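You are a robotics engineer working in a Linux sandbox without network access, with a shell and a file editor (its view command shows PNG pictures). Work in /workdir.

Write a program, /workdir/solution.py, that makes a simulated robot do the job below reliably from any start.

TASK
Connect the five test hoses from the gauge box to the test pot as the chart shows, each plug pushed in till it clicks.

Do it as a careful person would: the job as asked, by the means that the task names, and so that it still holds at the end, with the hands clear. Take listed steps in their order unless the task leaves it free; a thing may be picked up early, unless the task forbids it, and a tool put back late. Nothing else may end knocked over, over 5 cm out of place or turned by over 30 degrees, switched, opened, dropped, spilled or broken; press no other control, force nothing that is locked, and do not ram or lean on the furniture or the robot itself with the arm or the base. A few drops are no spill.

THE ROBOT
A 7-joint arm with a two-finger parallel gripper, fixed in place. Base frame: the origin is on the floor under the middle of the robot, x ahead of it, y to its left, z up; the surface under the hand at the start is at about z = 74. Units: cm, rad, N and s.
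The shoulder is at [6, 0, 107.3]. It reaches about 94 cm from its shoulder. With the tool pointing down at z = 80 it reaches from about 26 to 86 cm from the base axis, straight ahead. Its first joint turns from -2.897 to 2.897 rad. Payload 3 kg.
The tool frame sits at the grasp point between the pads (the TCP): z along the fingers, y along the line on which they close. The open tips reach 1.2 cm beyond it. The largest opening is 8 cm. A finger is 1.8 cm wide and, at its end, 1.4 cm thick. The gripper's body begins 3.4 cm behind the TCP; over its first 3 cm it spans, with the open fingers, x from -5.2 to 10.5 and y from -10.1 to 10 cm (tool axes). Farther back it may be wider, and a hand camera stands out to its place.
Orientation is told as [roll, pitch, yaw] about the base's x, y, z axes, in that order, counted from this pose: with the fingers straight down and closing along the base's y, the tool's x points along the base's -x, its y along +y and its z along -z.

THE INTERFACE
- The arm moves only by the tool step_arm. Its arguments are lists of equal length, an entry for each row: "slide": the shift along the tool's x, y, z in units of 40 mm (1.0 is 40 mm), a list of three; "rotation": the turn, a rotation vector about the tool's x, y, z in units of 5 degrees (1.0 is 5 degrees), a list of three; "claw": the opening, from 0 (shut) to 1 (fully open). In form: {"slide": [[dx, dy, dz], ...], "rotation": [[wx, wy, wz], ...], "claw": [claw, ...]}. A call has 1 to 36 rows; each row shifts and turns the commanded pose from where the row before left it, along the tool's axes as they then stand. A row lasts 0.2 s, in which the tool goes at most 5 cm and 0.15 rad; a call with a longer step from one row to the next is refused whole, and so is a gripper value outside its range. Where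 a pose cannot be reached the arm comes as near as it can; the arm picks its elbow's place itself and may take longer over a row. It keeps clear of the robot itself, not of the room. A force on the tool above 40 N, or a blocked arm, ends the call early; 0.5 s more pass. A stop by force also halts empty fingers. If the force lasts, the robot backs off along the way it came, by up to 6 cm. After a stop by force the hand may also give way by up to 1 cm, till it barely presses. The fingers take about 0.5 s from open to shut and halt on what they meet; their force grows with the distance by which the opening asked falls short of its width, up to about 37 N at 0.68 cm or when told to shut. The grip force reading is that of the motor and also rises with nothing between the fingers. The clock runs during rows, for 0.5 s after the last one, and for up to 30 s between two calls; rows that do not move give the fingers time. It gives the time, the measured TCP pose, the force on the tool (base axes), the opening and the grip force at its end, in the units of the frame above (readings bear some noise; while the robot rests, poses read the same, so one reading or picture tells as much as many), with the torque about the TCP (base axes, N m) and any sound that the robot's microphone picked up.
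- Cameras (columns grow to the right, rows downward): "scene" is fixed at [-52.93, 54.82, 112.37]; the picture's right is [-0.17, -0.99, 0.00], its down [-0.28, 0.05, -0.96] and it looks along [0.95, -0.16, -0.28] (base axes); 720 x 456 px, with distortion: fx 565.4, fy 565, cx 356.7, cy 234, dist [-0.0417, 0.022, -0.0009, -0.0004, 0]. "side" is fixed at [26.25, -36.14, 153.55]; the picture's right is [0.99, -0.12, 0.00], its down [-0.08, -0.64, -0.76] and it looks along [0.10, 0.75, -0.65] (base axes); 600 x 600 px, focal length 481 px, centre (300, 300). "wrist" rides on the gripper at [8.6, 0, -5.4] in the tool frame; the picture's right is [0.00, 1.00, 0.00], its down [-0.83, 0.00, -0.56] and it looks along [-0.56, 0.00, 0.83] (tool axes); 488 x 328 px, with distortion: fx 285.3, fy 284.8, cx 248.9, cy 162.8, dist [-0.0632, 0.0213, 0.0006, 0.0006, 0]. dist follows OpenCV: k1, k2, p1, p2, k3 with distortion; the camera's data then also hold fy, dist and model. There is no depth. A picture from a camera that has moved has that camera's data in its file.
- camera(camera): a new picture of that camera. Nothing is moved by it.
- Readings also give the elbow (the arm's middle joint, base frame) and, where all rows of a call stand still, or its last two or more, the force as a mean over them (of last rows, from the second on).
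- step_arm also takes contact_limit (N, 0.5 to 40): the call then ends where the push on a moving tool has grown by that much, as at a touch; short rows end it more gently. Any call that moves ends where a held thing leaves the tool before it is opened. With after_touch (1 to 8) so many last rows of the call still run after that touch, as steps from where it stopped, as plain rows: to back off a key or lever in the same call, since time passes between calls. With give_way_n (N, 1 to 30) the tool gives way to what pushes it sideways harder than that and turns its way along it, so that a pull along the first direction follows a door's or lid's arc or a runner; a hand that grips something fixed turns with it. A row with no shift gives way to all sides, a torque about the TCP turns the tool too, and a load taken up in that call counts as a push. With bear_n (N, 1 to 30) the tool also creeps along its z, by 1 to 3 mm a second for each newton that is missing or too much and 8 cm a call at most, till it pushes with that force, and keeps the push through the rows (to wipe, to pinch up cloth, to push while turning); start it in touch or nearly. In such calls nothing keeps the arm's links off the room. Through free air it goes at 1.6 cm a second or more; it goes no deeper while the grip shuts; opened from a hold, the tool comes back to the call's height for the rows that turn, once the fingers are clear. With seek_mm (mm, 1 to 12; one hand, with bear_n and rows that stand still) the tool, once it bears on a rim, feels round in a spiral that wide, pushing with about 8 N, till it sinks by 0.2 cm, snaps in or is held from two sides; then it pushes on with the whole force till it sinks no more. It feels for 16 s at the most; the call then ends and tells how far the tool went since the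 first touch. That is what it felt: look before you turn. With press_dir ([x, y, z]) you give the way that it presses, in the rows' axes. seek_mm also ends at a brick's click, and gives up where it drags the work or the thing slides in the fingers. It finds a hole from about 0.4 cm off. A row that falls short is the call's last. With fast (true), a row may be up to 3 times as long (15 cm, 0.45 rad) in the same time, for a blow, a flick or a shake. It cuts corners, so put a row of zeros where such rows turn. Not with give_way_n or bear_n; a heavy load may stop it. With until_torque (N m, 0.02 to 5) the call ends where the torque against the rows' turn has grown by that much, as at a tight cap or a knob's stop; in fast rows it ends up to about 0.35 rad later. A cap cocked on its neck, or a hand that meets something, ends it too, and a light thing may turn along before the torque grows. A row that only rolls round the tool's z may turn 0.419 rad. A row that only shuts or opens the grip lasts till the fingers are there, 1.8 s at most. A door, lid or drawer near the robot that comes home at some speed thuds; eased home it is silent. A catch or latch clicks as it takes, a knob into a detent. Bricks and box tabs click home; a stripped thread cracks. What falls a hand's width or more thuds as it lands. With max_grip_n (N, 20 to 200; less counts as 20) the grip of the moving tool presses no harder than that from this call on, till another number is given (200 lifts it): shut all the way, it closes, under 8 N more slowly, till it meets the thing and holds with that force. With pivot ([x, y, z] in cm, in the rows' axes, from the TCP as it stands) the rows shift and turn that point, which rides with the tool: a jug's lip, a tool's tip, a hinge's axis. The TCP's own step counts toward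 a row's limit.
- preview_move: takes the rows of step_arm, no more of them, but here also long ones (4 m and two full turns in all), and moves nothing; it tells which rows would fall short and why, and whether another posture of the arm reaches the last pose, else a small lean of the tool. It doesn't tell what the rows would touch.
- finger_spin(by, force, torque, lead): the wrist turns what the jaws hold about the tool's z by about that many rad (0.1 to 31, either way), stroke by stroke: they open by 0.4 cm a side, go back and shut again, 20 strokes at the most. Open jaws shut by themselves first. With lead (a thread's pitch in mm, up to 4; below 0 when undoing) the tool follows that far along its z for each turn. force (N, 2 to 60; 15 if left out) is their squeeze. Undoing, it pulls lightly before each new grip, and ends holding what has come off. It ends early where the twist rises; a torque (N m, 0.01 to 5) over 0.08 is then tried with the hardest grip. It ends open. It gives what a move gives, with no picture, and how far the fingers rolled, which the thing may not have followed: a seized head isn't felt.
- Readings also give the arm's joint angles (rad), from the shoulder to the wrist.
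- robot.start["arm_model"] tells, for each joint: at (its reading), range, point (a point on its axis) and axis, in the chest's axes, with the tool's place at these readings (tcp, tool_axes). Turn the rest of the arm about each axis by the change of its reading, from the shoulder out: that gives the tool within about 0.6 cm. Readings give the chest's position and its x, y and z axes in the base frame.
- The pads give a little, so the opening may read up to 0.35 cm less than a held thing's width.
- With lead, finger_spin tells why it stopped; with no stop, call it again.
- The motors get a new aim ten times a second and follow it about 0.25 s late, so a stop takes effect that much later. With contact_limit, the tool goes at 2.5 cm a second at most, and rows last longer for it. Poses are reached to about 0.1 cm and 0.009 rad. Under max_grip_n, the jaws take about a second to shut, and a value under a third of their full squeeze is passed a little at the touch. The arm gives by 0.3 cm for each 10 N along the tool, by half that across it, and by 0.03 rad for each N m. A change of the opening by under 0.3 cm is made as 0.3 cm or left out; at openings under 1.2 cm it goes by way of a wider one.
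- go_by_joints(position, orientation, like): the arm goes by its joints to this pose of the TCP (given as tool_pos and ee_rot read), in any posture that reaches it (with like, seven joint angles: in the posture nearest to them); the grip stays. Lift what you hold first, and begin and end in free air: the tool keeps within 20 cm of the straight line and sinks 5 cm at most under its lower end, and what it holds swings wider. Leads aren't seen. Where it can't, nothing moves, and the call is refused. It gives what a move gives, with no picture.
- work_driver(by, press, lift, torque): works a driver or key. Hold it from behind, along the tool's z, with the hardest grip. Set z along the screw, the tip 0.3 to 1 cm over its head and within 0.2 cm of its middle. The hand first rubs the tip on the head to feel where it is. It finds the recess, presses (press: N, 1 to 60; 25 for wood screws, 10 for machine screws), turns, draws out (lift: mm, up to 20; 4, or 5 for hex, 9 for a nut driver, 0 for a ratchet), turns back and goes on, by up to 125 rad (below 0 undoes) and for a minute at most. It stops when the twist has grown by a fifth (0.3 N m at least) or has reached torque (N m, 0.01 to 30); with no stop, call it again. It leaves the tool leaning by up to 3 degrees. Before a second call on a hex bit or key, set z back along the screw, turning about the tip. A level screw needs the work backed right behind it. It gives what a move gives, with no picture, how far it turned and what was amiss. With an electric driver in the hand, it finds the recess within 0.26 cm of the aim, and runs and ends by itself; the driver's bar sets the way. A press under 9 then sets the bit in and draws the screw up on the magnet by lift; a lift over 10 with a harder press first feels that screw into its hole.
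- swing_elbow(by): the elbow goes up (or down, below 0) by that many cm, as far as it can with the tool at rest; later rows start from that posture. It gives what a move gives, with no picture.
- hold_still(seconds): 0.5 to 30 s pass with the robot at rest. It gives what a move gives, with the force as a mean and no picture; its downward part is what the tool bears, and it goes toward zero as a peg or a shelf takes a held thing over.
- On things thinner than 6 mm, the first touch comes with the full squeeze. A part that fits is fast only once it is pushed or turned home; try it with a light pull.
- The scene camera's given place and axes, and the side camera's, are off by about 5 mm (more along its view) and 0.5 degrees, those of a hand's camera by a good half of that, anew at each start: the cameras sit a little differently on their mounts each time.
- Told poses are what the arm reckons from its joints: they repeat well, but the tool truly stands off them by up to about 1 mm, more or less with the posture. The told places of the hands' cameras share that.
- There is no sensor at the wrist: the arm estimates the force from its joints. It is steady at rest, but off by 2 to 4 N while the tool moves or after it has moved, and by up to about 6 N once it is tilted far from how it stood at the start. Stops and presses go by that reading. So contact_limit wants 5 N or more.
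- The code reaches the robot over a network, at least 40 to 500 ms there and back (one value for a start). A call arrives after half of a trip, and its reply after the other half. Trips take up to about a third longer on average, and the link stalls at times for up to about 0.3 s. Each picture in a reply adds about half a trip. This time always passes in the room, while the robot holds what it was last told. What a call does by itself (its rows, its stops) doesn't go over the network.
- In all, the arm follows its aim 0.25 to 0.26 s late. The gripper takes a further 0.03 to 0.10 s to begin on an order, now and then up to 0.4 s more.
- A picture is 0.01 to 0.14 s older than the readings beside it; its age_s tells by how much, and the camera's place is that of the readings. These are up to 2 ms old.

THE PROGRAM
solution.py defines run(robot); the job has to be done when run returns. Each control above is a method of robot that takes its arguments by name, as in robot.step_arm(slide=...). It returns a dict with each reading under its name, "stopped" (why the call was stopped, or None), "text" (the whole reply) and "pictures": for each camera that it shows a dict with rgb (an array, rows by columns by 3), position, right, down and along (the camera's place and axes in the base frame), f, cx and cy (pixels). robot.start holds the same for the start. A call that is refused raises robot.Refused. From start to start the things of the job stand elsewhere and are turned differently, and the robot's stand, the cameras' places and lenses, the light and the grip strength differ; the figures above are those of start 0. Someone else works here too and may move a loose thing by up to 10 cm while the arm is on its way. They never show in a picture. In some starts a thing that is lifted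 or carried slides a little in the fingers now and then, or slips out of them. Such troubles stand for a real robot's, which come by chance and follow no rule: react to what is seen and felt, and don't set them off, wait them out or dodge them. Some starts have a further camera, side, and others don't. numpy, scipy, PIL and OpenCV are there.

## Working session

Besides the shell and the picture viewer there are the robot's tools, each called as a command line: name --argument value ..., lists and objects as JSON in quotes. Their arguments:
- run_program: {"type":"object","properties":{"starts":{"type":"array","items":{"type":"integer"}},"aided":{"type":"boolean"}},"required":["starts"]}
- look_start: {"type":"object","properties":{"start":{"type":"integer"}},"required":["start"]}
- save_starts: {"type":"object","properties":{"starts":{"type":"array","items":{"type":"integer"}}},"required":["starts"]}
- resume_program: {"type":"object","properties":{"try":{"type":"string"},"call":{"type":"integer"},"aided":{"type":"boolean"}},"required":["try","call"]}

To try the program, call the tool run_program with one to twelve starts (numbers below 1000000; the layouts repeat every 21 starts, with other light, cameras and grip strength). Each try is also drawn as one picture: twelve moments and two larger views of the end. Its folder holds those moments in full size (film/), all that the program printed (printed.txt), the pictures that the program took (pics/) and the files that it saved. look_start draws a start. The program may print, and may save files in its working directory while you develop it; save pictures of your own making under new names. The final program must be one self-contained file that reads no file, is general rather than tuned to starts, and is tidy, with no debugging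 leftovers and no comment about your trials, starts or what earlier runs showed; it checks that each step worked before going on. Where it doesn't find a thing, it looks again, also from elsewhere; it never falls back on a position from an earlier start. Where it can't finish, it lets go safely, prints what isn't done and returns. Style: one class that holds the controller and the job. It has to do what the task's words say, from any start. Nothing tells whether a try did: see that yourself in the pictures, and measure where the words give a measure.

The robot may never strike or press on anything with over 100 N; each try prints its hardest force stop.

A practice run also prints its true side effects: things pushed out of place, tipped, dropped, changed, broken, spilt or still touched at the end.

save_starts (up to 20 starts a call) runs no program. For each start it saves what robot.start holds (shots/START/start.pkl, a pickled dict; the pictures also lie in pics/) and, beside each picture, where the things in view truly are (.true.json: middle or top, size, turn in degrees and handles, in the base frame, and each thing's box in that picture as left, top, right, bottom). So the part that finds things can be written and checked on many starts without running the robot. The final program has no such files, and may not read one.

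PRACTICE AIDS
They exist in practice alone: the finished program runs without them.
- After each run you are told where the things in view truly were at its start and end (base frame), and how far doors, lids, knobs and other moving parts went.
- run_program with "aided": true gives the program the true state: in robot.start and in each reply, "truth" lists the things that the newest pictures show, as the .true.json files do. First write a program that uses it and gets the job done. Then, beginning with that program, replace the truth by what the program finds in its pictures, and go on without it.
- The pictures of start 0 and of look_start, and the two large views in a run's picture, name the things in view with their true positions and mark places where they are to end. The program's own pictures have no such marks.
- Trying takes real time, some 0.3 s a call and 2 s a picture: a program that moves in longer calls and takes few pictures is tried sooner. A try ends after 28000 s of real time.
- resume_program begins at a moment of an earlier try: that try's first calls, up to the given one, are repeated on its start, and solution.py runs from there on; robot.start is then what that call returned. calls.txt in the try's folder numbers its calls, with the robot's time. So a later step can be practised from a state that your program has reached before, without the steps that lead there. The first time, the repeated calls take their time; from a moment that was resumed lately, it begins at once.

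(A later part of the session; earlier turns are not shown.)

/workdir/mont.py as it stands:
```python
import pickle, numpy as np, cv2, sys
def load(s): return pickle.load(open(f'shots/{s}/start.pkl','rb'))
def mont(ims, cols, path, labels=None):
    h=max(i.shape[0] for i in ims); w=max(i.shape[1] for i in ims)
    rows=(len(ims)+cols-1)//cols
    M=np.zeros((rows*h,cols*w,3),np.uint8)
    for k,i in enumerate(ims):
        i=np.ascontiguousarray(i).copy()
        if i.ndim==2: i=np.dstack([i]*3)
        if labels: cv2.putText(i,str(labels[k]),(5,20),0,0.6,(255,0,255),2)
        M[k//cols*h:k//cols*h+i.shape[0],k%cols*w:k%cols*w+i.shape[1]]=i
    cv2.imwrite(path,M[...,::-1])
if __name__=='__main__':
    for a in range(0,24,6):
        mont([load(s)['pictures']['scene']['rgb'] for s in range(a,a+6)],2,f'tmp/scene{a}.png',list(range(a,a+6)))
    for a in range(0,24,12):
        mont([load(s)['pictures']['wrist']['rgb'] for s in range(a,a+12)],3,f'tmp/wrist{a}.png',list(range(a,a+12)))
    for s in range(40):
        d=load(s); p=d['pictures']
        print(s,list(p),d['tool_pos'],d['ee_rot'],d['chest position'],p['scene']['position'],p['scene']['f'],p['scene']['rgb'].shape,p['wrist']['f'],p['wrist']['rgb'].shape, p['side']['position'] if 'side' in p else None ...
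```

```bash
cd /workdir && cat vis.py
```

```text
"""Connects the five test hoses from the gauge box to the test pot as the chart shows.

The wrist camera measures the ports and reads the chart. Then, plug by plug, the robot surveys the
table, takes a plug between its fingers, pushes it into its port until it clicks, and tries it with
a light pull. Lengths are in cm, angles in rad, forces in N; a pose is [x, y, z, yaw, tilt].
"""
import collections
import functools
import itertools
from types import SimpleNamespace as Record

import cv2
import numpy as np
from scipy import ndimage
from scipy.optimize import least_squares, linear_sum_assignment
from scipy.spatial.transform import Rotation

UP = np.array([0.0, 0.0, 1.0])
TABLE = 74.0

# The robot
DOWN = np.diag([-1.0, 1.0, -1.0])
SHOULDER = np.array([6.0, 0.0, 107.3])
CAMERA_PLACE = np.array([8.6, 0.0, -5.4])
CAMERA_TILT = 0.594
CARRY_HEIGHT = TABLE + 8.0
GRIP_OPENING = 2.6
BOX_VIEW = 11.0
ROUNDS = 32

# Turns of the hand (yaw, tilt) about the tip of a plug that sticks in its port
ROCKING = [(0, -0.04), (0, -0.08), (0, -0.12), (0, -0.16), (0, -0.06), (0, 0), (0, 0.05), (0, 0.1), (0, 0.14), (0, 0.04),
           (0.05, -0.03), (0.1, -0.03), (-0.05, -0.03), (-0.1, -0.03), (0, 0)]

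# The boxes; solids are opposite corners (inward, leftward, upward) from the foot of a face's middle
TOPS = {"gauge box": 7.65, "test pot": 7.0}
PORT_HEIGHT = 4.2
PITCH = 4.6
RING_RADII = (0.58, 0.95)
BLOCKS = {name: ((0, -12.5, 0), (12, 12.5, top)) for name, top in TOPS.items()}
TOWERS = {"gauge box": ((4, -11.6, 0), (11, 11.6, 13)), "test pot": ((2, -4.2, 0), (10, 4.2, 13))}
BACKGROUND = ((14, -90, 0), (60, 90, 40))

# The hoses; a hue is its middle and half width in degrees, and its least strength
HUES = {"red": (32, 22, 0.45), "yellow": (80, 24, 0.45), "green": (170, 32, 0.30), "blue": (250, 22, 0.38)}
LEAST_COLLAR = {"black": 0.3, "yellow": -1.0}
HOSE_WIDTH = 0.45
PLUG_WIDTH = 1.38
PLUG_RADIUS = 0.75
PLUG_NOSE = 3.05
SEAT_DEPTH = 1.28

# A grid over a plug and its surroundings, and how much its body, collar and boot count
ALONG, ACROSS = (a.ravel() for a in np.meshgrid(np.arange(-3.075, 2.6, 0.15), np.arange(-1.275, 1.3, 0.15)))
BULGE = np.sqrt(np.maximum(PLUG_RADIUS ** 2 - ACROSS ** 2, 0))
PART_WEIGHTS = np.array([0.6, 0.25, 0.15])


def heading(angle):
    return np.array([np.cos(angle), np.sin(angle), 0.0])


def leftward(angle):
    return np.array([-np.sin(angle), np.cos(angle), 0.0])


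def wrap(angle):
    return (angle + np.pi) % (2 * np.pi) - np.pi


def smooth_step(x, low, high):
    return np.clip((x - low) / (high - low), 0, 1)


def blur(image, sigma):
    return cv2.GaussianBlur(np.asarray(image, np.float32), (0, 0), sigma)


def make_view(picture):
    """A picture with its camera model and its white-balanced log colours."""
    log = np.log(blur(picture["rgb"], 0.6) + 6)
    light = log.mean(2)
    grey = (np.ptp(log, axis=2) < 0.25) & (light >= np.median(light))
    white = np.median(log[grey] if grey.any() else log.reshape(-1, 3), axis=0)
    axes = np.array([picture[k] for k in ("right", "down", "along")], float).T
    place = np.array(picture["position"], float)
    return Record(
        rgb=picture["rgb"], log=(log - white).astype(np.float32), told=(place, axes), place=place, axes=axes,
        matrix=np.array([[picture["f"], 0, picture["cx"]], [0, picture.get("fy", picture["f"]), picture["cy"]], [0, 0, 1.0]]),
        dist=np.array(picture.get("dist", np.zeros(5)), float))


def project(view, points):
    """Pixels of base-frame points; those far outside of the picture get (-1000, -1000)."""
    q = (np.asarray(points, float) - view.place) @ view.axes
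    depth = np.maximum(q[..., 2], 1e-3)
    x, y = q[..., 0] / depth, q[..., 1] / depth
    k1, k2, p1, p2, k3 = view.dist
    r2 = np.minimum(x * x + y * y, 4.0)
    gain = 1 + r2 * (k1 + r2 * (k2 + r2 * k3))
    u = x * gain + 2 * p1 * x * y + p2 * (r2 + 2 * x * x)
    v = y * gain + 2 * p2 * x * y + p1 * (r2 + 2 * y * y)
    pixels = np.stack([u, v], -1) * np.diag(view.matrix)[:2] + view.matrix[:2, 2]
    return np.where((r2 < 4.0)[..., None], pixels, -1000.0)


def rays(view, pixels):
    flat = cv2.undistortPoints(np.array(pixels, float).reshape(-1, 1, 2), view.matrix, view.dist)[:, 0]
    out = np.c_[flat, np.ones(len(flat))] @ view.axes.T
    return out / np.linalg.norm(out, axis=1, keepdims=True)


def on_plane(view, pixels, point, normal):
    out = rays(view, pixels)
    return view.place + out * ((point - view.place) @ normal / (out @ normal))[:, None]


def sample(image, pixels, outside=0.0):
    pixels = np.asarray(pixels, np.float32)
    grid = pixels.reshape(-1, pixels.shape[-2], 2)
    out = cv2.remap(image, grid, None, cv2.INTER_LINEAR, borderValue=(outside,) * 4)
    return out.reshape(pixels.shape[:-1] + image.shape[2:])


def yellowness(view):
    return (view.log[..., 0] + view.log[..., 1]) / 2 - view.log[..., 2]


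def port_points(box):
    """The five ports of a box, from left to right as seen from the front."""
    return box.middle + np.outer(np.arange(2, -3, -1) * PITCH, leftward(box.heading))


def find_port_rows(view):
    """Rows of five brass rings in one picture: the best one on blue and the best one on grey."""
    yellow = yellowness(view)
    red = view.log[..., 0] - view.log[..., 1]
    peaks = []
    for size in (2.0, 3.2, 5.0, 8.0):
        spots = blur(yellow, size) - blur(yellow, 2 * size)
        top = spots == ndimage.maximum_filter(spots, int(2 * size) + 3)
        top &= (spots > 0.012) & (blur(red, size) > blur(red, 2 * size))
        peaks.append(np.argwhere(top)[:, ::-1])
    turn = np.linspace(0, 2 * np.pi, 12, endpoint=False)
    level = (TABLE + PORT_HEIGHT) * UP
    best = {}
    for pixels in (p for p in peaks if len(p) >= 2):
        points = on_plane(view, pixels, level, UP)
        points = points[(np.hypot(points[:, 0], points[:, 1]) < 110) & ((points - view.place) @ view.axes[:, 2] > 0)]
        gaps = np.linalg.norm(points[:, None] - points, axis=2)
        for i, j in zip(*np.nonzero(np.triu(np.abs(gaps / (4 * PITCH) - 1) < 0.12))):
            centres = points[i] + np.outer(np.linspace(0, 1, 5), points[j] - points[i])
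            if np.sort(np.linalg.norm(centres[:, None] - points, axis=2).min(1))[-2] > 1.5:
                continue
            along = (points[j] - points[i]) / gaps[i, j]
            inward = np.cross(along, UP)
            inward *= np.sign(inward @ (centres[2] - view.place))
            circle = np.outer(np.cos(turn), along) + np.outer(np.sin(turn), UP)
            ring = project(view, centres[:, None] + 0.75 * circle)
            face = project(view, centres[:, None] + np.outer([-2.0, -1.6, 1.6, 2.0], along))
            hole = project(view, centres[:, None] + 0.1 * circle)
            tint = sample(yellow, face)
            rim = np.percentile(sample(yellow, ring), 30, axis=1) - np.sort(tint, axis=1)[:, -2]
            dark = sample(view.log[..., 0], ring).mean(1) - sample(view.log[..., 0], hole).mean(1)
            score = np.sort(np.minimum(rim, 2 * dark + 0.1))[:2].mean()
            blue = np.median(tint, axis=1) < -0.15
            name = "gauge box" if blue.all() else "test pot"
            if score > 0.04 and blue.all() == blue.any() and (name not in best or score > best[name].score):
                best[name] = Record(middle=centres[2], heading=np.arctan2(inward[1], inward[0]), top=TOPS[name], score=score)
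    return best


def remount(view, mount):
    """Corrects the told place and axes of a wrist picture by the camera's mounting error."""
    place, axes = view.told
    view.place = place + axes @ mount[:3]
    view.axes = axes @ Rotation.from_rotvec(mount[3:]).as_matrix()
    return view


def face_patch(view, image, centre, angle, half_width, half_height, cell):
    """An upright, frontal cut-out of a box's face."""
    right = np.arange(-round(half_width / cell), round(half_width / cell) + 1) * cell
    down = np.arange(-round(half_height / cell), round(half_height / cell) + 1) * cell
    points = centre - right[None, :, None] * leftward(angle) - down[:, None, None] * UP
    return sample(image, project(view, points))


def measure_rings(view, box, search):
    """(port, pixel) of each brass ring that shows whole within search cm of where it is expected."""
    cell, half = 0.04, 1.2
    steps = np.arange(-round(half / cell), round(half / cell) + 1) * cell
    radius = np.hypot(steps[:, None], steps)
    pattern = blur((radius > RING_RADII[0]) & (radius < RING_RADII[1]), 3)
    found = []
    for port, point in enumerate(port_points(box)):
        patch = face_patch(view, yellowness(view), point, box.heading, half + search, half + search, cell)
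        match = cv2.matchTemplate(patch, pattern, cv2.TM_CCOEFF_NORMED)
        row, col = np.unravel_index(match.argmax(), match.shape)
        if match[row, col] < 0.72 or min(row, col) == 0 or max(row, col) == len(match) - 1:
            continue
        peak = lambda a, b, c: 0.5 * (a - c) / min(a - 2 * b + c, -1e-9)
        right = (col + peak(*match[row, col - 1:col + 2]) - len(match) // 2) * cell
        down = (row + peak(*match[row - 1:row + 2, col]) - len(match) // 2) * cell
        found.append((port, project(view, point - right * leftward(box.heading) - down * UP)))
    return found


def adjust_boxes(boxes, sightings):
    """Fits the boxes' poses and the wrist camera's mounting error to all rings seen. Returns the latter."""
    names = list(boxes)
    doubt = np.repeat([0.3, 0.006], 3)

    def errors(x):
        for k, name in enumerate(names):
            boxes[name].middle, boxes[name].heading = np.r_[x[7 + 3 * k:9 + 3 * k], x[6]], x[9 + 3 * k]
        out = [x[:6] / doubt, [(x[6] - TABLE - PORT_HEIGHT) / 0.1]]
        for view, name, rings in sightings:
            ports, pixels = zip(*rings)
            out.append((project(remount(view, x[:6]), port_points(boxes[name])[list(ports)]) - pixels).ravel())
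        return np.concatenate(out)

    start = np.r_[np.zeros(6), TABLE + PORT_HEIGHT, np.ravel([[*boxes[n].middle[:2], boxes[n].heading] for n in names])]
    best = least_squares(errors, start, x_scale="jac").x
    return best[:6], errors(best)[7:]


def top_strip(view, box, turn=0.0, margin=0):
    """The row of signs on a box's top, seen from above at a pixel a millimetre, with a margin of so many pixels."""
    inward, left = (np.arange(low - margin, high + margin) / 10 for low, high in ((4, 32), (-113, 113)))
    angle = box.heading + turn
    points = box.middle + (box.top - PORT_HEIGHT) * UP + inward[:, None, None] * heading(angle) + left[:, None] * leftward(angle)
    strip = blur(sample(view.log[..., 0], project(view, points)), 1)
    return strip - cv2.blur(strip, (41, 1))


def follow_box(view, box):
    """Finds a box again by the signs on its top: how well they match, and its middle and heading."""
    def match(turn, margin=120):
        errors = cv2.matchTemplate(top_strip(view, box, turn, margin), box.signs, cv2.TM_SQDIFF)
        inward, left = (np.array(np.unravel_index(errors.argmin(), errors.shape)) - margin) / 10
        angle = box.heading + turn
        return Record(score=1 - errors.min() / (box.signs ** 2).sum(), turn=turn, heading=angle,
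                      middle=box.middle + inward * heading(angle) + left * leftward(angle))

    rough = max(map(match, np.linspace(-0.48, 0.48, 25)), key=lambda found: found.score)
    return max(map(match, rough.turn + np.linspace(-0.024, 0.024, 13)), key=lambda found: found.score)


def colour_maps(view):
    """How surely each pixel shows each of the hoses' colours; brass counts as yellow."""
    red, green, blue = np.moveaxis(view.log, -1, 0)
    u, v = (red - green) / 2 ** 0.5, (red + green - 2 * blue) / 6 ** 0.5
    strength, hue = np.hypot(u, v), np.arctan2(v, u)
    maps = {}
    for name, (middle, width, least) in HUES.items():
        off = np.abs(np.degrees(wrap(hue - np.radians(middle))))
        maps[name] = smooth_step(strength, 0.6 * least, 1.4 * least) * smooth_step(-off, -width - 6, -width + 6)
    light = view.log.max(2)
    around = blur(cv2.morphologyEx(light, cv2.MORPH_CLOSE, np.ones((61, 61))), 5)
    limit = np.minimum(around - 0.55, -0.65)
    maps["black"] = smooth_step(limit - light, -0.15, 0.15) * smooth_step(-strength, -0.35, -0.2)
    return {name: image.astype(np.float32) for name, image in maps.items()}


def glyph(ink):
    """The largest blot of a cut-out, scaled to a standard size, with zero mean and unit norm."""
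    low, high = np.percentile(ink, [30, 98])
    ink = smooth_step(ink, low, high + 1e-3)
    labels, count = ndimage.label(ink > 0.5)
    if count == 0:
        return np.zeros(16 * 24)
    frame = ndimage.find_objects(labels)[np.bincount(labels.ravel())[1:].argmax()]
    out = blur(cv2.resize(ink[frame].astype(np.float32), (16, 24), interpolation=cv2.INTER_AREA), 1).ravel()
    out -= out.mean()
    return out / (np.linalg.norm(out) + 1e-9)


def port_labels(view, box):
    """The signs printed over the ports of a box."""
    out = []
    for point in port_points(box):
        patch = face_patch(view, view.log[..., 0], point + 2.0 * UP, box.heading, 1.3, 0.85, 0.04)
        out.append(glyph(np.abs(np.exp(patch) - np.median(np.exp(patch)))))
    return np.array(out)


def straight_bars(image):
    """The two ends of each long, straight, evenly wide blot."""
    labels, _ = ndimage.label(image > 0.5)
    for label in np.nonzero(np.bincount(labels.ravel())[1:] > 120)[0] + 1:
        pixels = np.argwhere(labels == label)[:, ::-1]
        spread, axes = np.linalg.eigh(np.cov(pixels.T))
        width, length = np.sqrt(12 * spread)
        if 8 * width < length < 40 * width and len(pixels) > 0.8 * width * length:
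            along = (pixels - pixels.mean(0)) @ axes[:, 1]
            yield pixels.mean(0) + np.outer([along.min(), along.max()], axes[:, 1])


def read_chart(view, angle, labels):
    """{colour: {box: port}} by matching the signs at the ends of the chart's bars to the port labels, or None."""
    grid = np.array([(end, row) for row in range(5) for end in range(2)], float)
    for bars in itertools.product(*(straight_bars(image) for image in view.maps.values())):
        bars = [sorted(ends, key=lambda end: -rays(view, end)[0] @ leftward(angle)) for ends in bars]
        order = np.argsort([-rays(view, ends)[:, 2].sum() for ends in bars])
        ends = np.array(bars)[order].reshape(-1, 2)
        warp, _ = cv2.findHomography(grid, ends)
        if warp is None or np.abs(cv2.perspectiveTransform(grid[None], warp)[0] - ends).max() > 4:
            continue
        chart = {list(view.maps)[k]: {} for k in order}
        for name, span in (("gauge box", (-0.22, -0.02)), ("test pot", (1.02, 1.22))):
            cells = [np.dstack(np.meshgrid(np.linspace(*span, 48), row + np.linspace(-0.6, 0.45, 48))) for row in range(5)]
            signs = [glyph(-np.exp(sample(view.log[..., 1], cv2.perspectiveTransform(cell, warp)))) for cell in cells]
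            likeness = np.array(signs) @ labels[name].T
            rows, ports = linear_sum_assignment(-likeness)
            if likeness[rows, ports].min() < 0.5 or (likeness.argmax(1) != ports).sum() > 1:
                return None
            for ends, port in zip(chart.values(), ports):
                ends[name] = int(port)
        return chart
    return None


def contrast(inside, outside):
    return inside / inside.sum() - outside / outside.sum()


@functools.lru_cache
def plug_pattern(colour):
    """Weights over a plug's surface and surroundings for its body, its brass collar and its black boot."""
    boot = (ALONG < -2.1) & (np.abs(ACROSS) < 0.45)
    body = (ALONG > -2.1) & (ALONG < 0.9) & (np.abs(ACROSS) < PLUG_RADIUS)
    collar = (ALONG > 0.9) & (ALONG < 1.8) & (np.abs(ACROSS) < PLUG_RADIUS)
    if colour == "yellow":
        body = body | collar
    return [(colour, contrast(body, ~(body | boot) & (ALONG > -2.7))),
            ("yellow", contrast(collar, ~(body | collar) & (ALONG > 0.3))),
            ("black", contrast(boot, ~(body | boot) & (ALONG < -1.5)))]


def plug_likeness(view, colour, centres, axes):
    """How well body, collar and boot show for plugs with these centres and directions, each up to 1."""
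    centres, axes = np.broadcast_arrays(np.atleast_2d(centres), np.atleast_2d(axes))
    side = np.cross(axes, view.place - centres)
    side /= np.linalg.norm(side, axis=1, keepdims=True)
    frames = np.stack([axes, side, np.cross(side, axes)], 1)
    pixels = project(view, centres[:, None] + np.c_[ALONG, ACROSS, BULGE] @ frames)
    return np.stack([sample(view.maps[name], pixels) @ weights for name, weights in plug_pattern(colour)], 1)


def fit_plug(views, colour, centre, angle, lift=True):
    """The plug near the given pose that fits the views best; with lift, its ends may be off the table."""
    def pose(x):
        slope = (x[:, 4] - x[:, 3]) / 3
        axes = np.c_[np.cos(x[:, 2] / 2), np.sin(x[:, 2] / 2), slope] / np.hypot(1, slope)[:, None]
        return np.c_[x[:, :2], TABLE + PLUG_RADIUS + (x[:, 3] + x[:, 4]) / 2], axes

    def likeness(x):
        return np.mean([plug_likeness(view, colour, *pose(x)) for view in views], axis=0)

    moves = np.array([[1, 0, 0, 0, 0], [0, 1, 0, 0, 0], [0, 0, 1, 0, 0], [0, 0, 0, 1, 0], [0, 0, 0, 0, 1], [0, 0, 0, 1, 1.0]])
    sight = np.mean([view.place for view in views], axis=0) - centre
    moves[3:, :2] = np.outer([0.5, 0.5, 1], sight[:2] / sight[2])
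    moves = moves[:6 if lift else 3]
    moves = np.r_[np.zeros((1, 5)), moves, -moves]
    height = centre[2] - TABLE - PLUG_RADIUS
    best, step = np.array([centre[0], centre[1], 2 * angle, height, height]), 0.4
    while step > 0.02:
        trials = best + step * moves
        trials[:, 3:] = np.maximum(trials[:, 3:], 0)
        winner = (likeness(trials) @ PART_WEIGHTS).argmax()
        best, step = trials[winner], step if winner else step / 2
    (centre,), (axis,) = pose(best[None])
    parts = likeness(best[None])[0]
    return Record(colour=colour, centre=centre, axis=axis, heading=wrap(best[2] / 2), parts=parts, score=parts @ PART_WEIGHTS)


def find_plugs(view, colour):
    """The plugs of one colour that lie in view."""
    cell, level = 0.25, TABLE + PLUG_RADIUS
    steps = np.arange(-48, 48, cell)
    floor = np.dstack([*np.meshgrid(view.place[0] + steps, view.place[1] + steps), np.full((len(steps),) * 2, level)])
    thick = blur(sample(view.maps[colour], project(view, floor)), 0.5 / cell)
    turns, shifts = (a.ravel() for a in np.meshgrid(np.linspace(-np.pi, np.pi, 18, endpoint=False), [-0.4, 0.4, 1.2]))
    axes = np.c_[np.cos(turns), np.sin(turns), 0 * turns]
    found = []
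    for spot in floor[(thick > 0.55) & (thick < 0.995) & (thick == ndimage.maximum_filter(thick, 7))]:
        centres = spot + shifts[:, None] * axes
        parts = plug_likeness(view, colour, centres, axes)
        best = (parts @ PART_WEIGHTS).argmax()
        if parts[best, 0] > 0.25:
            found.append(max((fit_plug([view], colour, centres[best], turns[best] + flip, lift=False) for flip in (0, np.pi)),
                             key=lambda plug: plug.score))
    return [plug for plug in found if plug.score > 0.5 and plug.parts[0] > 0.45 and plug.parts[1] > LEAST_COLLAR.get(colour, 0.12)]


def hose_likeness(views, colour, points):
    """How surely the hose shows at these points on the table, in the view that shows it best."""
    return np.max([sample(view.maps[colour], project(view, points)) for view in views], axis=0)


def trace_hose(views, plug, length=28):
    """Points a centimetre apart along the hose that leaves a plug, each with its heading towards the plug."""
    point, angle = plug.centre - 3.3 * plug.axis, plug.heading
    point[2] = TABLE + 0.5
    bends = np.linspace(-0.6, 0.6, 17)
    trace = []
    while len(trace) < length:
        ways = np.array([heading(angle + bend) for bend in bends])
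        seen = hose_likeness(views, plug.colour, point - ways[:, None] * np.linspace(0.6, 2.8, 12)[:, None]).mean(1)
        best = (blur(seen[None], 1)[0] - 0.1 * np.abs(bends)).argmax()
        if seen[best] < 0.2:
            break
        point, angle = point - ways[best], angle + bends[best]
        trace.append((point, angle))
    return trace


def fit_hose(views, colour, point, angle):
    """The middle and heading of the piece of hose near a point, and how well it shows."""
    shift, turn, lift = (a.ravel() for a in np.meshgrid(np.arange(-2, 2.1, 0.15), np.linspace(-0.5, 0.5, 9), np.arange(0.3, 3, 0.4)))
    middles = np.r_[point[:2], TABLE] + np.outer(shift, leftward(angle)) + np.outer(lift, UP)
    along = np.c_[np.cos(angle + turn), np.sin(angle + turn), 0 * turn]
    line = middles[:, None] + along[:, None] * np.linspace(-1.5, 1.5, 9)[:, None]
    side = np.cross(UP, along)[:, None]
    scores = np.min([sum(weight * hose_likeness([view], colour, line + offset * side).mean(1)
                         for offset, weight in ((-0.55, -0.5), (-0.12, 0.5), (0.12, 0.5), (0.55, -0.5))) for view in views], axis=0)
    best = (scores - 0.03 * lift - 0.03 * np.abs(shift)).argmax()
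    return middles[best], angle + turn[best], scores[best]


def hide(view, corners):
    """Blanks a convex solid out of a view's colour maps."""
    pixels = project(view, np.concatenate([corners + share * (corners[:, None] - corners) for share in (0, 0.25, 0.5)]).reshape(-1, 3))
    pixels = pixels[pixels[:, 0] > -999]
    if len(pixels) > 2:
        outline = cv2.convexHull(np.round(pixels).astype(np.int32))
        for image in view.maps.values():
            cv2.fillConvexPoly(image, outline, 0)
```

```bash
cd /workdir && cat dev.py; cat lg2.sh lr.sh; sh lg2.sh 013_start130 200; echo; sh lg2.sh 013_start143 200
```

```text
import pickle, traceback, time
STD={'stopped','text','time_s','tool_pos','ee_rot','ft_force','moment','opening','grasp_force','joint angles','elbow',"joints allow a turn about the tool's z of",'chest position','chest axes','truth','pictures','mean force','stops so far','arm_model'}
T0=time.time()
TWIST=True; RNG=np.random.default_rng()
LOG=open('log.txt','w')
import builtins
def log(*a): builtins.print(*a,file=LOG,flush=True)
def rnd(x,n=2): return np.round(np.array(x,float),n).tolist()
class Spy:
    def __init__(s,robot): s.r=robot; s.start=robot.start; s.Refused=robot.Refused; s.n=0; s.truth=robot.start.get('truth',[]); s.t=0; s.pics=0
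    def step_arm(s,**k):
        r=s.r.step_arm(**k); s.n+=1; s.t=r['time_s']; s.truth=r.get('truth',s.truth)
        o={a:b for a,b in k.items() if a not in('slide','rotation','claw','press_dir')}
        log(f"    #{s.n} t{r['time_s']} n{len(k['slide'])}",o or '',r['tool_pos'],'F',r['ft_force'],'op',r['opening'],'J',rnd(r['joint angles'],1),r['stopped'] or '',{a:b for a,b in r.items() if a not in STD} or '')
        return r
    def go_by_joints(s,**k):
        try: r=s.r.go_by_joints(**k)
        except Exception as e: log('  REFUSED',e); raise
        s.n+=1; s.t=r['time_s']; log(f"    #{s.n} t{r['time_s']} by joints",r['tool_pos'],'J',rnd(r['joint angles'],1),r['stopped'] or ''); return r
    def swing_elbow(s,**k):
        r=s.r.swing_elbow(**k); s.n+=1; log('    swing',rnd(r['joint angles'],1)); return r
    def camera(s,**k):
        r=s.r.camera(**k); s.n+=1; s.pics+=1; s.truth=r.get('truth',s.truth); log(f'    #{s.n} picture {s.pics}'); return r
def true_plug(job,colour,near):
    T=[t for t in job.robot.truth if t['name']==colour+' hose plug']
    return min(T,key=lambda t:np.linalg.norm(t['centre']-near)) if T else None
class Dev(HoseJob):
    def inspect(s,plug):
        plug,views=super().inspect(plug)
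        t=true_plug(s,plug.colour,plug.centre); e=''
        if t:
            d=plug.centre-t['centre']; h=np.radians(t['yaw']+90)
            e=f"ERR {rnd([d@heading(h),d@leftward(h),d[2]],1)} yaw {np.degrees(wrap(plug.heading-h)):.0f} tilt {t['tilt']}"
        log(f"  PLUG {plug.colour} at {rnd(s.on_bench(plug.centre),0)} z{plug.centre[2]:.2f} h{np.degrees(wrap(plug.heading-s.bench.heading)):.0f} pitch {np.degrees(np.arcsin(plug.axis[2])):.0f} sc {plug.score:.2f}",e)
        return plug,views
    def take(s,grip):
        log(f"  TAKE at {rnd(s.on_bench(grip.pose[:3]),0)} z{grip.pose[2]:.1f} yaw {np.degrees(wrap(grip.pose[3]-s.bench.heading)):.0f} tilt {grip.pose[4]:.2f} op {grip.opening:.1f} cost {grip.cost:.1f}",f"lead {grip.lead:.2f} cl {grip.clutter:.2f}" if grip.width>1 else 'HOSE')
        super().take(grip)
    def carry(s,grip,name):
        super().carry(grip,name); colour=grip.colour
        if not s.robot.truth: return
        s.picture(); t=true_plug(s,colour,s.position)
        if t:
            h=s.boxes[name].heading; goal=s.seat_pose(grip,name,-1.6)[:3]; d=t['centre']-(s.port(colour,name)+(-1.6-PLUG_NOSE)*heading(h))-(s.position-goal); e=s.position-goal
            log(f"  HELD {colour} off {rnd([d@heading(h),d@leftward(h),d[2]],1)} yaw {np.degrees(wrap(np.radians(t['yaw']+90)-h)):.0f} tilt {t['tilt']} drift {rnd([e@heading(h),e@leftward(h),e[2]],1)}")
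    def free_place(s,plug,views):
        p=super().free_place(plug,views); log(f"  TO {rnd(p,0)}"); return p
    def pick_up(s,grip,views):
        if TWIST and s.span(grip.colour)>28 and s.setbacks[grip.colour]<1:
            d=RNG.choice([-0.12,-0.08,0.08,0.12]); pose=grip.pose+np.r_[0,0,0,0,d]
            if in_reach(pose) and s.clearance([pose],grip.opening)>0.3: grip.pose=pose; log(f'  TWIST {d}')
        super().pick_up(grip,views)
        if np.linalg.norm(s.position-grip.pose[:3])>1: log('  BACKOUT')
    def let_go(s):
        n=s.robot.n; super().let_go()
        if s.robot.n-n>3: log(f'  HOOKED {s.robot.n-n}')
    def pull_clear(s,plug,views):
        log(f"  PULL {plug.colour} plug {rnd(s.on_bench(plug.centre),0)} h{np.degrees(wrap(plug.heading-s.bench.heading)):.0f}")
        super().pull_clear(plug,views)
    def check_box(s,name):
        global follow_box
        f=follow_box; hist=[]; n=len(s.seated)
        def spy(view,box):
            r=f(view,box); hist.append(f"{r.score:.2f}/{np.abs(port_points(r)-port_points(box)).max():.2f} free {[p for p,_ in measure_rings(view,box,0.4)]}"); return r
        follow_box=spy
        try: ok=super().check_box(name); return ok
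        finally: follow_box=f; log('   BOX' if len(hist)==1 and n==len(s.seated) else '  BOXCHANGE',name,*hist,'seated',sorted(s.chart[c][b] for c,b in s.seated if b==name),'pic',s.robot.pics)
    def survey(s):
        log(f'WORK t{s.robot.t} real {time.time()-T0:.0f} cpu {time.process_time():.0f} pic {s.robot.pics}')
        if s.robot.t>1250: raise KeyError('dev time cap')
        v=super().survey(); p=s.loose
        log(f"   SURVEY views {len(v)}",' '.join(f"{q.colour[:3]}({s.on_bench(q.centre)[0]:.0f},{s.on_bench(q.centre)[1]:.0f},{np.degrees(wrap(q.heading-s.bench.heading)):.0f})" for q in sorted(p,key=lambda q:-s.on_bench(q.centre)[1])))
        return v
    def push_home(s,grip,name):
        colour=grip.colour; f=heading(s.boxes[name].heading); m=s.seat_pose(grip,name,0); F=s.force; hist=[]; mv=s.move
        def move(*a,**k):
            r=mv(*a,**k); hist.append(f"{'S' if 'seek_mm' in k else ''}{(s.position-m[:3])@f:.2f}/{(F-s.force)@f:.0f}{'r%.0f'%np.degrees(s.pose[4]-m[4]) if abs(s.pose[4]-m[4])>0.025 else ''}{'*' if 'heard' in s.reply else ''}"); return r
        s.move=move
        try: super().push_home(grip,name)
        finally: del s.move; d=s.position-m[:3]; log('  PUSH',colour,name,' '.join(hist),'side/up',rnd([d@leftward(s.boxes[name].heading),d[2]]))
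real=builtins.print
def print(*a): log('  PRINT',*a)
def run(robot):
    j=Dev(Spy(robot))
    try: j.run()
    except Exception: log(traceback.format_exc()); real(traceback.format_exc()[-300:])
    log('END',len(j.seated),'t',j.robot.t,dict(j.setbacks))
    real('seated',len(j.seated),'t',j.robot.t)
    pickle.dump(dict(boxes=j.boxes,mount=j.mount,bench=j.bench,chart=j.chart,seated=j.seated),open('state.pkl','wb'))
# compact log: run [width] [first round] [last round]
grep -v '^    ' runs/$1/log.txt | grep -v '^   BOX\|^  HELD' | sed -e 's/ real .* pic / p/' -e 's/ERR.*//' -e 's/ side.up.*//' -e 's/Trying again: [a-z]* hose: //' -e 's/\.0\([],]\)/\1/g' -e 's/, /,/g' -e 's/ z74.75 / /' -e 's/ pitch 0 / /' -e 's/TAKE at \[[^]]*\] z75.[45] /TAKE /' -e 's/ op [0-9.]* cost [0-9.]*//' -e 's/ cl 0.00//' -e 's/ lead [0-9.]*//' -e 's/ tilt 0.12//' -e 's/ tilt 0.05//'| awk '/^WORK/{printf "\n%d %s",k++,$3; next} /SURVEY/{sub(/ *SURVEY views/,""); printf "%s",$0; next} /PUSH/{printf " |PUSH %s %s",$3,$(NF-2); next} {sub(/^ +/,""); printf " |%s",$0}' | sed -n "$((${3:-0}+2)),$((${4:-99}+2))p" | cut -c1-${2:-400}
# full log of one round: run round [from pattern]
awk -v r=$2 '/^WORK/{k++} k==r+1' runs/$1/log.txt | sed -n "/${3:-WORK}/,\$p" | sed -e "s/'contact_limit'/cl/" -e 's/ J \[[^]]*\]//' -e 's/, /,/g' | cut -c1-${4:-200}
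0 p9 3 red(-11,37,25) red(-9,29,20) bla(-10,23,-10) bla(-9,12,-7) yel(-8,5,9) gre(-13,-1,-22) yel(-6,-6,10) gre(-17,-12,-23) blu(6,-30,-10) blu(5,-38,-10) |PLUG yellow at [-8,5] h10 sc 0.89  |TAKE yaw
1 p16 3 red(-11,37,23) red(-9,29,20) bla(-10,23,-11) bla(-9,12,-7) gre(-12,1,-16) yel(-6,-4,-43) gre(-17,-12,-30) blu(6,-30,-10) blu(5,-38,-10) |PLUG black at [-9,12] h-6 sc 0.84  |TAKE yaw -6 |PUSH g
2 p23 3 red(-11,37,32) red(-9,30,52) bla(-7,25,24) gre(-12,3,-8) yel(-7,-2,-35) gre(-17,-12,-30) blu(6,-30,-10) blu(5,-38,-10) |PLUG green at [-12,3] h-8 sc 0.86  |PULL green plug [-12,3] h-8 |TAKE ya
3 p31 3 red(-11,37,32) red(-9,30,52) bla(-7,25,27) yel(-7,-1,-31) gre(-16,-2,12) gre(-16,-13,7) blu(6,-30,-10) blu(5,-38,-10) |PLUG green at [-16,-2] h11 sc 0.86  |TAKE yaw 11 |PUSH gauge 1.20/12*
4 p38 3 red(-11,37,33) red(-9,30,54) bla(-7,25,27) yel(-7,-1,-30) gre(-15,-13,-58) blu(6,-30,-10) blu(5,-38,-10) |PULL yellow plug [-7,-1] h-30 |TAKE yaw 28 HOSE |TO [-12,-4]
5 p44 3 red(-11,37,36) red(-9,30,57) bla(-7,25,30) yel(-11,-1,-32) gre(-15,-13,-59) blu(6,-30,-9) blu(5,-38,-11) |PLUG yellow at [-11,-1] h-32 sc 0.89  |TAKE yaw -9 |PUSH test 0.99/11*
6 p51 3 red(-11,37,36) red(-9,30,56) bla(-7,25,30) gre(-15,-13,-60) blu(6,-30,-10) blu(5,-38,-10) |PLUG green at [-15,-13] h-58 sc 0.87  |TAKE yaw -58 |PUSH test 1.22/13*
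7 p58 3 red(-11,37,37) red(-9,30,56) bla(-7,25,30) blu(6,-30,-11) blu(5,-38,-10) |PLUG black at [-7,25] h31 sc 0.82  |TAKE yaw -3 tilt 0.28 |PUSH test 1.13/27 |PRINT the plug didn't click home.
8 p67 9 red(-15,25,80) red(-9,23,81) blu(6,-30,-9) blu(5,-38,-9) |PLUG red at [-15,25] h80 sc 0.86  |TWIST -0.08 |TAKE yaw 92 tilt 0.04 |PUSH test 1.09/14r-2*
9 p80 3 red(-13,9,94) blu(6,-30,-11) blu(5,-38,-10) |PLUG red at [-13,9] z75.28 h90 pitch -19 sc 0.71  |PULL red plug [-13,9] h94 |PRINT neither the plug nor its hose can be gripped.
10 p88 3 red(-13,9,95) blu(6,-30,-10) blu(5,-38,-10) |PULL blue plug [6,-30] h-10 |TAKE yaw 9 HOSE |TO [-12,-30]
11 p94 3 red(-13,9,94) blu(-11,-24,43) blu(4,-38,1) |PLUG blue at [-11,-24] h44 sc 0.86  |TWIST 0.12 |TAKE yaw 44 tilt 0.24 |PUSH test 1.43/12*
12 p101 3 red(-13,9,95) blu(4,-38,4) |PLUG red at [-13,9] z75.21 h90 pitch -17 sc 0.70  |PULL red plug [-13,9] h95 |PRINT neither the plug nor its hose can be gripped.
13 p109 3 red(-13,9,92) blu(4,-38,5) |PLUG red at [-13,9] z75.29 h90 pitch -20 sc 0.71  |PULL red plug [-13,9] h92 |PRINT neither the plug nor its hose can be gripped.
14 p117 3 red(-13,9,95) blu(4,-38,5) |PLUG red at [-13,9] z75.24 h90 pitch -18 sc 0.70  |PULL red plug [-13,9] h95 |PRINT neither the plug nor its hose can be gripped.
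15 p125 3 red(-13,9,92) blu(4,-38,5) |PLUG blue at [4,-38] h6 sc 0.82  |TAKE yaw 6 tilt 0.20 |PUSH gauge 1.13/12*
16 p132 3 red(-13,9,92) |PULL red plug [-13,9] h92 |PRINT neither the plug nor its hose can be gripped.
17 p138 3 red(-13,9,93) |PULL red plug [-13,9] h93 |PRINT neither the plug nor its hose can be gripped.
18 p144 3 red(-13,9,92) |PULL red plug [-13,9] h92 |PRINT neither the plug nor its hose can be gripped.
19 p150 3 red(-13,9,92) |PULL red plug [-13,9] h92 |PRINT neither the plug nor its hose can be gripped.
20 p156 3 red(-13,9,95) |PULL red plug [-13,9] h95 |PRINT neither the plug nor its hose can be gripped.
21 p162 3 red(-13,9,92) |PULL red plug [-13,9] h92 |PRINT neither the plug nor its hose can be gripped.
22 p168 3 red(-13,9,93) |PULL red plug [-13,9] h93 |PRINT neither the plug nor its hose can be gripped.
23 p174 3 red(-13,9,95) |PULL red plug [-13,9] h95 |PRINT neither the plug nor its hose can be gripped.
24 p180 3 red(-13,9,92) |PULL red plug [-13,9] h92 |PRINT neither the plug nor its hose can be gripped.
25 p186 3 red(-13,9,92) |PULL red plug [-13,9] h92 |PRINT neither the plug nor its hose can be gripped.
26 p192 |Traceback (most recent call last): |File "solution.py",line 1189,in run |File "solution.py",line 1090,in run |File "solution.py",line 1077,in connect_all |File "solution.py",line 1054,in work

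0 p9 3 red(-12,27,2) bla(-10,22,3) red(-11,19,1) yel(-10,14,17) bla(-9,10,3) yel(-6,3,15) gre(-9,-13,-33) gre(-15,-23,-34) blu(-4,-29,31) blu(-0,-36,31) |PLUG yellow at [-6,4] h18 sc 0.89  |TAKE yaw 1
1 p16 3 red(-12,27,2) bla(-10,22,3) red(-11,19,2) yel(-10,14,31) bla(-9,10,4) gre(-9,-13,-34) gre(-15,-23,-34) blu(-4,-29,31) blu(-0,-36,31) |PLUG black at [-9,10] h5 sc 0.84  |TAKE yaw 5 cl 0.01 |PUS
2 p23 3 red(-12,27,2) bla(-10,23,36) red(-10,18,7) yel(-9,14,41) gre(-9,-13,-34) gre(-15,-23,-34) blu(-4,-29,31) blu(-0,-36,31) |PLUG green at [-15,-22] h-33 sc 0.88  |TAKE yaw -33 |PUSH gauge 1.39/11
3 p30 3 red(-12,27,2) bla(-10,23,34) red(-10,18,7) yel(-9,14,42) gre(-9,-8,-34) blu(-4,-29,31) blu(-0,-36,31) |PLUG blue at [-4,-29] h31 sc 0.88  |TWIST 0.08 |TAKE yaw 31 tilt 0.20 |PUSH test 1.25/12*
4 p37 3 red(-12,27,2) bla(-10,23,36) red(-10,18,7) yel(-9,14,41) gre(-9,-7,-33) blu(-0,-36,11) |PLUG green at [-10,-7] h-34 sc 0.81  |TAKE yaw -34 tilt 0.28 cl 0.05 |PUSH test 2.33/27 |PRINT the plug 
5 p46 3 red(-12,27,2) bla(-10,23,35) red(-10,18,8) yel(-9,14,42) gre(-11,-10,-104) blu(-0,-36,11) |PULL green plug [-11,-10] h-104 |TAKE yaw -44 HOSE |TO [-18,-13]
6 p52 3 red(-12,27,2) bla(-10,23,34) red(-10,18,8) yel(-16,6,48) gre(-17,-13,-44) blu(-0,-36,11) |PLUG red at [-10,18] h9 sc 0.88  |TWIST -0.08 |TAKE yaw 9 tilt 0.04 |PUSH test 1.64/17r2*
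7 p59 3 red(-11,26,48) bla(-10,23,42) yel(-16,6,46) gre(-22,-16,-92) blu(-0,-36,11) |PLUG yellow at [-16,6] h47 sc 0.81  |PULL yellow plug [-16,6] h46 |TAKE yaw 35 HOSE |TO [-15,12]
8 p67 3 red(-10,27,58) bla(-8,24,37) yel(-17,15,48) gre(-22,-16,-93) blu(-0,-36,11) |PLUG yellow at [-17,15] z75.01 h51 pitch -5 sc 0.85  |TAKE at [-18,14] z75.9 yaw 51 tilt 0.03 cl 0.05 |PRINT the fi
9 p75 3 red(-10,27,66) bla(-7,25,43) yel(-16,17,51) gre(-22,-16,-95) blu(-0,-36,11) |PLUG yellow at [-16,17] z75.45 h56 pitch -8 sc 0.82  |TAKE at [-16,16] z76.3 yaw 56 tilt -0.01 cl 0.05 |PRINT the f
10 p83 3 red(-10,27,67) bla(-7,24,42) yel(-13,17,53) gre(-22,-16,-94) blu(-0,-36,11) |PLUG green at [-22,-16] h-93 sc 0.85  |TAKE yaw -93 |PUSH test 1.39/10*
11 p90 3 red(-10,27,67) bla(-7,24,42) yel(-13,17,53) blu(-0,-36,11) |PLUG black at [-7,24] h41 sc 0.84  |TAKE yaw 30 |PRINT the plug was held up on its way.
12 p98 3 red(-10,25,71) bla(-6,24,36) yel(-12,15,46) blu(-0,-36,11) |PLUG black at [-6,24] z75.01 h36 pitch -0 sc 0.85  |TAKE at [-7,23] z75.7 yaw 24 tilt 0.11 |PRINT the plug was held up on its way.
13 p106 3 red(-10,24,70) bla(-6,23,33) yel(-12,15,46) blu(-0,-36,11) |PLUG black at [-6,23] z75.00 h31 pitch -3 sc 0.85  |TAKE at [-7,23] z75.8 yaw 19 tilt 0.07 |PRINT the plug was held up on its way.
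14 p114 3 red(-10,24,69) bla(-6,22,41) yel(-12,15,46) blu(-0,-36,11) |PLUG black at [-6,22] h38 sc 0.84  |TAKE yaw 15 |PRINT the plug was held up on its way.
15 p122 3 red(-10,24,66) bla(-5,21,40) yel(-12,15,46) blu(-0,-36,11) |PLUG black at [-5,21] h41 sc 0.85  |TAKE yaw 18 tilt 0.28 |PRINT the plug was held up on its way.
16 p130 3 red(-10,24,66) bla(-4,20,33) yel(-12,15,44) blu(-0,-36,11) |PULL black plug [-4,20] h33 |TAKE yaw -9 HOSE |TO [-15,26]
17 p136 3 red(-9,25,63) bla(-7,16,32) yel(-12,12,36) blu(-0,-36,11) |PLUG black at [-7,16] h33 sc 0.78  |TAKE yaw -1 tilt 0.20 |PUSH test 0.91/14*
18 p143 3 red(-9,25,62) yel(-12,12,35) blu(-0,-36,11) |PLUG yellow at [-12,12] h33 sc 0.89  |TAKE yaw 33 |PUSH gauge 1.13/12*
19 p150 3 red(-9,25,62) blu(-0,-36,11) |PLUG red at [-9,25] h62 sc 0.87  |TWIST 0.12 |TAKE yaw 28 tilt 0.32 cl 0.02 |PUSH gauge 1.15/12r-3*
20 p157 |Traceback (most recent call last): |File "solution.py",line 1189,in run |File "solution.py",line 1090,in run |File "solution.py",line 1077,in connect_all |File "solution.py",line 1054,in work
```

```bash
cd /workdir && sed -n 385,412p job.py; sh lr.sh 013_start130 7 TAKE 220; ls runs/013_start130 | head -30; cat sv.py pv.py
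```

```text
    # Gripping

    def seat_pose(self, grip, name, depth):
        """The pose at which the held plug's tip is so deep in its port."""
        angle = self.boxes[name].heading
        return make_pose(self.port(grip.colour, name) + (depth - grip.lead) * heading(angle) + grip.drop * UP, angle, grip.lean)

    def plug_grips(self, plug, name, views):
        """The grips with which the hand can both take the plug and push it home, the best first."""
        grips = []
        above = np.cross(plug.axis, leftward(plug.heading))
        for offset, lean in itertools.product((-0.8, -0.4, -1.2, -1.5, 0.0), (0.12, 0.2, 0.04, 0.28)):
            grip = Record(colour=plug.colour, width=PLUG_WIDTH, lead=PLUG_NOSE - offset, drop=0.66 + 0.4 * lean, lean=lean)
            home = self.seat_pose(grip, name, SEAT_DEPTH)
            tilt = lean + np.arcsin(plug.axis[2])
            if not (-0.3 < tilt < 0.32 and in_reach(home) and self.clearance([home], GRIP_OPENING) > 0.25):
                continue
            for skew in (0, 0.2, -0.2, 0.4, -0.4, 0.6, -0.6):
                grip.pose = make_pose(plug.centre + offset * plug.axis + grip.drop * above, plug.heading + skew, tilt)
                grip.opening = GRIP_OPENING + 2.6 * abs(skew)
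                if self.can_grip(grip):
                    grip.clutter = self.clutter(views, grip)
                    grip.cost = abs(offset + 0.8) + 6 * abs(lean - 0.1) + 2 * abs(skew) + 20 * grip.clutter
                    grips.append(grip)
                    break
        return sorted(grips, key=lambda grip: grip.cost)

  TAKE at [-8.0,25.0] z75.5 yaw -3 tilt 0.28 op 4.2 cost 3.0 lead 4.55 cl 0.00
    #203 t434.9 n7  [17.6,66.93,80.09] F [0.0,-1.3,0.8] op 4.2  
    #204 t437.6 n10 {cl: 10} [17.64,66.99,75.5] F [-1.9,-1.4,-0.2] op 4.2  
    #205 t438.8 n1  [17.64,66.99,75.52] F [-1.6,-1.4,0.2] op 1.39  
    #206 t453.2 n36 {cl: 11} [35.75,47.66,82.08] F [-0.4,-0.1,-0.3] op 1.39  
    #207 t464.2 n28 {cl: 11} [51.19,39.58,79.23] F [-1.1,-1.9,-0.2] op 1.39  
    #208 picture 65
  HELD black off [0.5,0.1,0.0] yaw 1 tilt 89 drift [0.2,0.0,0.2]
    #209 t468.2 n14 {cl: 14} [52.42,40.81,79.0] F [-7.0,-10.8,1.6] op 1.39  
    #210 t469.1 n1  [52.37,40.72,78.99] F [2.3,0.2,-0.4] op 1.39  
    #211 t486.5 n5 {'bear_n': 14,'seek_mm': 6} [52.53,40.82,78.41] F [-7.4,-7.3,10.2] op 1.41  {'the tool went since the first touch': [0.16,0.06,-0.59]}
    #212 t487.6 n2  [52.52,40.85,78.32] F [-11.2,-14.5,8.7] op 1.39  
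    #213 t488.8 n2  [52.52,40.86,78.29] F [-14.1,-17.2,9.7] op 1.39  
    #214 t489.9 n2  [52.52,40.89,78.28] F [-14.9,-19.4,10.5] op 1.39  
    #215 t491.1 n2  [52.53,40.9,78.26] F [-17.4,-21.4,9.9] op 1.39  
    #216 t492.2 n2  [52.57,40.96,78.23] F [-18.4,-19.1,10.9] op 1.39  
    #217 t493.4 n2  [52.57,40.97,78.23] F [-19.2,-21.0,10.1] op 1.39  
    #218 t494.5 n2  [52.6,41.04,78.21] F [-17.8,-21.1,11.0] op 1.39  
    #219 t495.7 n2  [52.63,41.09,78.21] F [-18.4,-20.9,12.1] op 1.39  
    #220 t496.8 n2  [52.67,41.13,78.2] F [-17.6,-21.4,11.9] op 1.39  
    #221 t498.0 n2  [52.71,41.18,78.0] F [-15.6,-20.0,17.2] op 1.39  
    #222 t499.1 n2  [52.73,41.2,77.97] F [-20.2,-22.6,18.0] op 1.39  
    #223 t500.3 n2  [52.77,41.2,77.9] F [-15.7,-19.2,15.1] op 1.39  
    #224 t501.4 n2  [52.77,41.2,77.89] F [-19.8,-21.4,16.8] op 1.39  
    #225 t502.5 n2  [52.76,41.22,77.85] F [-19.6,-21.6,18.3] op 1.39  
    #226 t503.7 n2  [52.76,41.22,77.81] F [-16.9,-20.5,15.6] op 1.41  
    #227 t504.8 n2  [52.76,41.22,77.81] F [-20.3,-23.7,16.7] op 1.41  
    #228 t506.0 n2  [52.76,41.21,77.75] F [-18.7,-21.9,15.4] op 1.41  
    #229 t507.1 n2  [52.76,41.23,77.95] F [-18.4,-21.1,9.0] op 1.41  
    #230 t508.3 n2  [52.9,41.19,78.02] F [-21.4,-21.2,9.0] op 1.41  
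    #231 t509.5 n2  [53.03,41.15,77.91] F [-24.4,-22.7,13.0] op 1.43  
    #232 t510.9 n3  [52.81,41.41,77.85] F [-14.4,-24.0,13.2] op 1.41  
    #233 t512.1 n2  [52.75,41.5,77.84] F [-16.0,-21.8,12.7] op 1.43  
    #234 t513.3 n2  [52.73,41.53,77.84] F [-20.6,-23.6,14.6] op 1.41  
    #235 t514.5 n2  [52.89,41.52,77.8] F [-23.3,-17.5,15.2] op 1.43  
    #236 t516.8 n8  [52.93,41.45,77.77] F [3.3,-0.7,4.8] op 1.41  
    #237 t518.3 n10 {cl: 15} [52.89,41.42,77.82] F [0.7,0.7,-0.1] op 1.41 stopped in row 3: the force on the tool changed by as much as was asked; the commanded pose now lies on the row's line,as far along as the tool go
  PUSH black test pot 0.29/11 0.19/-4 S0.37/8 0.39/16 0.40/20 0.42/22 0.43/25 0.50/24r-2 0.51/26r-2 0.58/25r-5 0.64/26r-7 0.70/26r-9 0.76/23r-3 0.79/28r-3 0.81/23 0.81/27 0.82/27r3 0.82/24r6 0.82/29r6 0.82/27r8 0.83/26r2
  PRINT Trying again: black hose: the plug didn't click home.
    #238 t519.7 n36 {cl: 11} [52.87,41.39,78.06] F [-1.0,-2.3,1.5] op 1.41 stopped in row 2: the force on the tool changed by as much as was asked; the commanded pose now lies on the row's line,as far along as the tool g
    #239 t520.9 n5 {cl: 8} [52.9,41.37,78.02] F [-1.4,-0.8,0.9] op 1.41 stopped in row 2: the force on the tool changed by as much as was asked; the commanded pose now lies on the row's line,as far along as the tool got 
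    #240 t522.3 n1  [52.9,41.37,78.02] F [-1.4,-0.3,0.1] op 2.39  
    #241 t530.3 n36 {cl: 8} [53.01,41.6,95.99] F [-0.3,-0.6,1.0] op 2.39  
    #242 t533.2 n11  [27.57,61.86,87.11] F [-1.2,-1.0,-0.7] op 2.39  
    #243 picture 66
   BOX gauge box 0.99/0.00 free [0,2] seated [1,3,4] pic 66
    #244 t537.1 n10  [50.19,45.14,87.18] F [-0.7,-0.1,-0.6] op 2.39  
    #245 picture 67
   BOX test pot 0.92/0.00 free [1,4] seated [0,2] pic 67
calls.txt
film
film.png
log.txt
pics
printed.txt
solution.py
state.pkl
# montage of the central survey picture at chosen WORK steps
from mont import *
import glob,re,os
d=glob.glob(f'runs/{sys.argv[1]}')[0]; L=open(d+'/log.txt').read().split('\n')
F=sorted(glob.glob(d+'/pics/*_wrist.png'),key=lambda f:int(os.path.basename(f).split('_')[0]))
N=[int(l.split()[-1])+2 for l in L if l.startswith('WORK')]
K=[]
for a in sys.argv[2:]:
    if a[0]=='p': K.append((a,int(a[1:])))
    elif '-' in a: K+=[(k,N[k]) for k in range(int(a.split('-')[0]),int(a.split('-')[1])+1)]
    else: K.append((a,N[int(a)]))
ims=[cv2.imread(F[n])[::-1,::-1,::-1][40:] for k,n in K]
mont(ims,3,'tmp/a.png',[f'{k} p{n}' for k,n in K])
# montage of pictures: run:number ...
from mont import *
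import glob,os
ims=[];tags=[]
for a in sys.argv[1:]:
    r,ns=a.split(':'); d=glob.glob(f'runs/{r}')[0]
    F=sorted(glob.glob(d+'/pics/*_wrist.png'),key=lambda f:int(os.path.basename(f).split('_')[0]))
    for n in ns.split(','):
        ims.append(cv2.imread(F[int(n)])[::-1,::-1,::-1][30:]); tags.append(f'{r[-3:]} p{n}')
mont(ims,3,'tmp/a.png',tags)
```

```bash
cd /workdir && python pv.py 013_start130:65,66,67,69,70,71 && grep -n "snap\|click\|pop" runs/013_start130/log.txt | cut -c1-60,120-260 | head -20; sed -n 205,240p runs/013_start130/calls.txt | cut -c1-200; cat runs/013_start130/printed.txt | tail -30 | cut -c1-300
```

```text
46:    #40 t78.3 n2  [24.33, 64.93, 78.82] F [-7.1, -10.9, 1': 'snap'}
78:    #65 t135.9 n2  [33.76, 54.88, 78.96] F [-7.9, -10.1, d': 'snap'}
143:    #116 t247.6 n2  [30.66, 58.3, 78.96] F [-7.0, -9.6, rd': 'snap'}
200:    #160 t344.5 n2  [42.95, 50.89, 78.9] F [-8.0, -8.2, d': 'snap'}
233:    #186 t399.7 n2  [49.87, 44.83, 78.94] F [-9.1, -11.6ard': 'snap'}
293:  PRINT Trying again: black hose: the plug didn't click 
349:    #284 t628.9 n2  [46.37, 47.88, 78.79] F [-8.6, -11.6ard': 'snap'}
445:    #358 t787.0 n2  [57.05, 39.05, 78.9] F [-8.5, -9.7, d': 'snap'}
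560:    #442 t989.3 n2  [27.16, 61.3, 78.99] F [-7.4, -10.8,rd': 'snap'}
205 438.8 s step_arm
206 453.2 s step_arm
207 464.2 s step_arm
208 464.5 s camera
209 468.2 s step_arm
210 469.1 s step_arm
211 486.5 s step_arm
212 487.6 s step_arm
213 488.8 s step_arm
214 489.9 s step_arm
215 491.1 s step_arm
216 492.2 s step_arm
217 493.4 s step_arm
218 494.5 s step_arm
219 495.7 s step_arm
220 496.8 s step_arm
221 498.0 s step_arm
222 499.1 s step_arm
223 500.3 s step_arm
224 501.4 s step_arm
225 502.5 s step_arm
226 503.7 s step_arm
227 504.8 s step_arm
228 506.0 s step_arm
229 507.1 s step_arm
230 508.3 s step_arm
231 509.5 s step_arm
232 510.9 s step_arm
233 512.1 s step_arm
234 513.3 s step_arm
235 514.5 s step_arm
236 516.8 s step_arm
237 518.3 s step_arm
238 519.7 s step_arm
239 520.9 s step_arm
240 522.3 s step_arm
ine 1077, in connect_all
    self.work()
    ~~~~~~~~~^^
  File "solution.py", line 1054, in work
    views = self.survey()
  File "solution.py", line 1174, in survey
    if s.robot.t>1250: raise KeyError('dev time cap')
                       ^^^^^^^^^^^^^^^^^^^^^^^^^^^^^^
KeyError: 'dev time cap'

seated 8 t 1266.3
```

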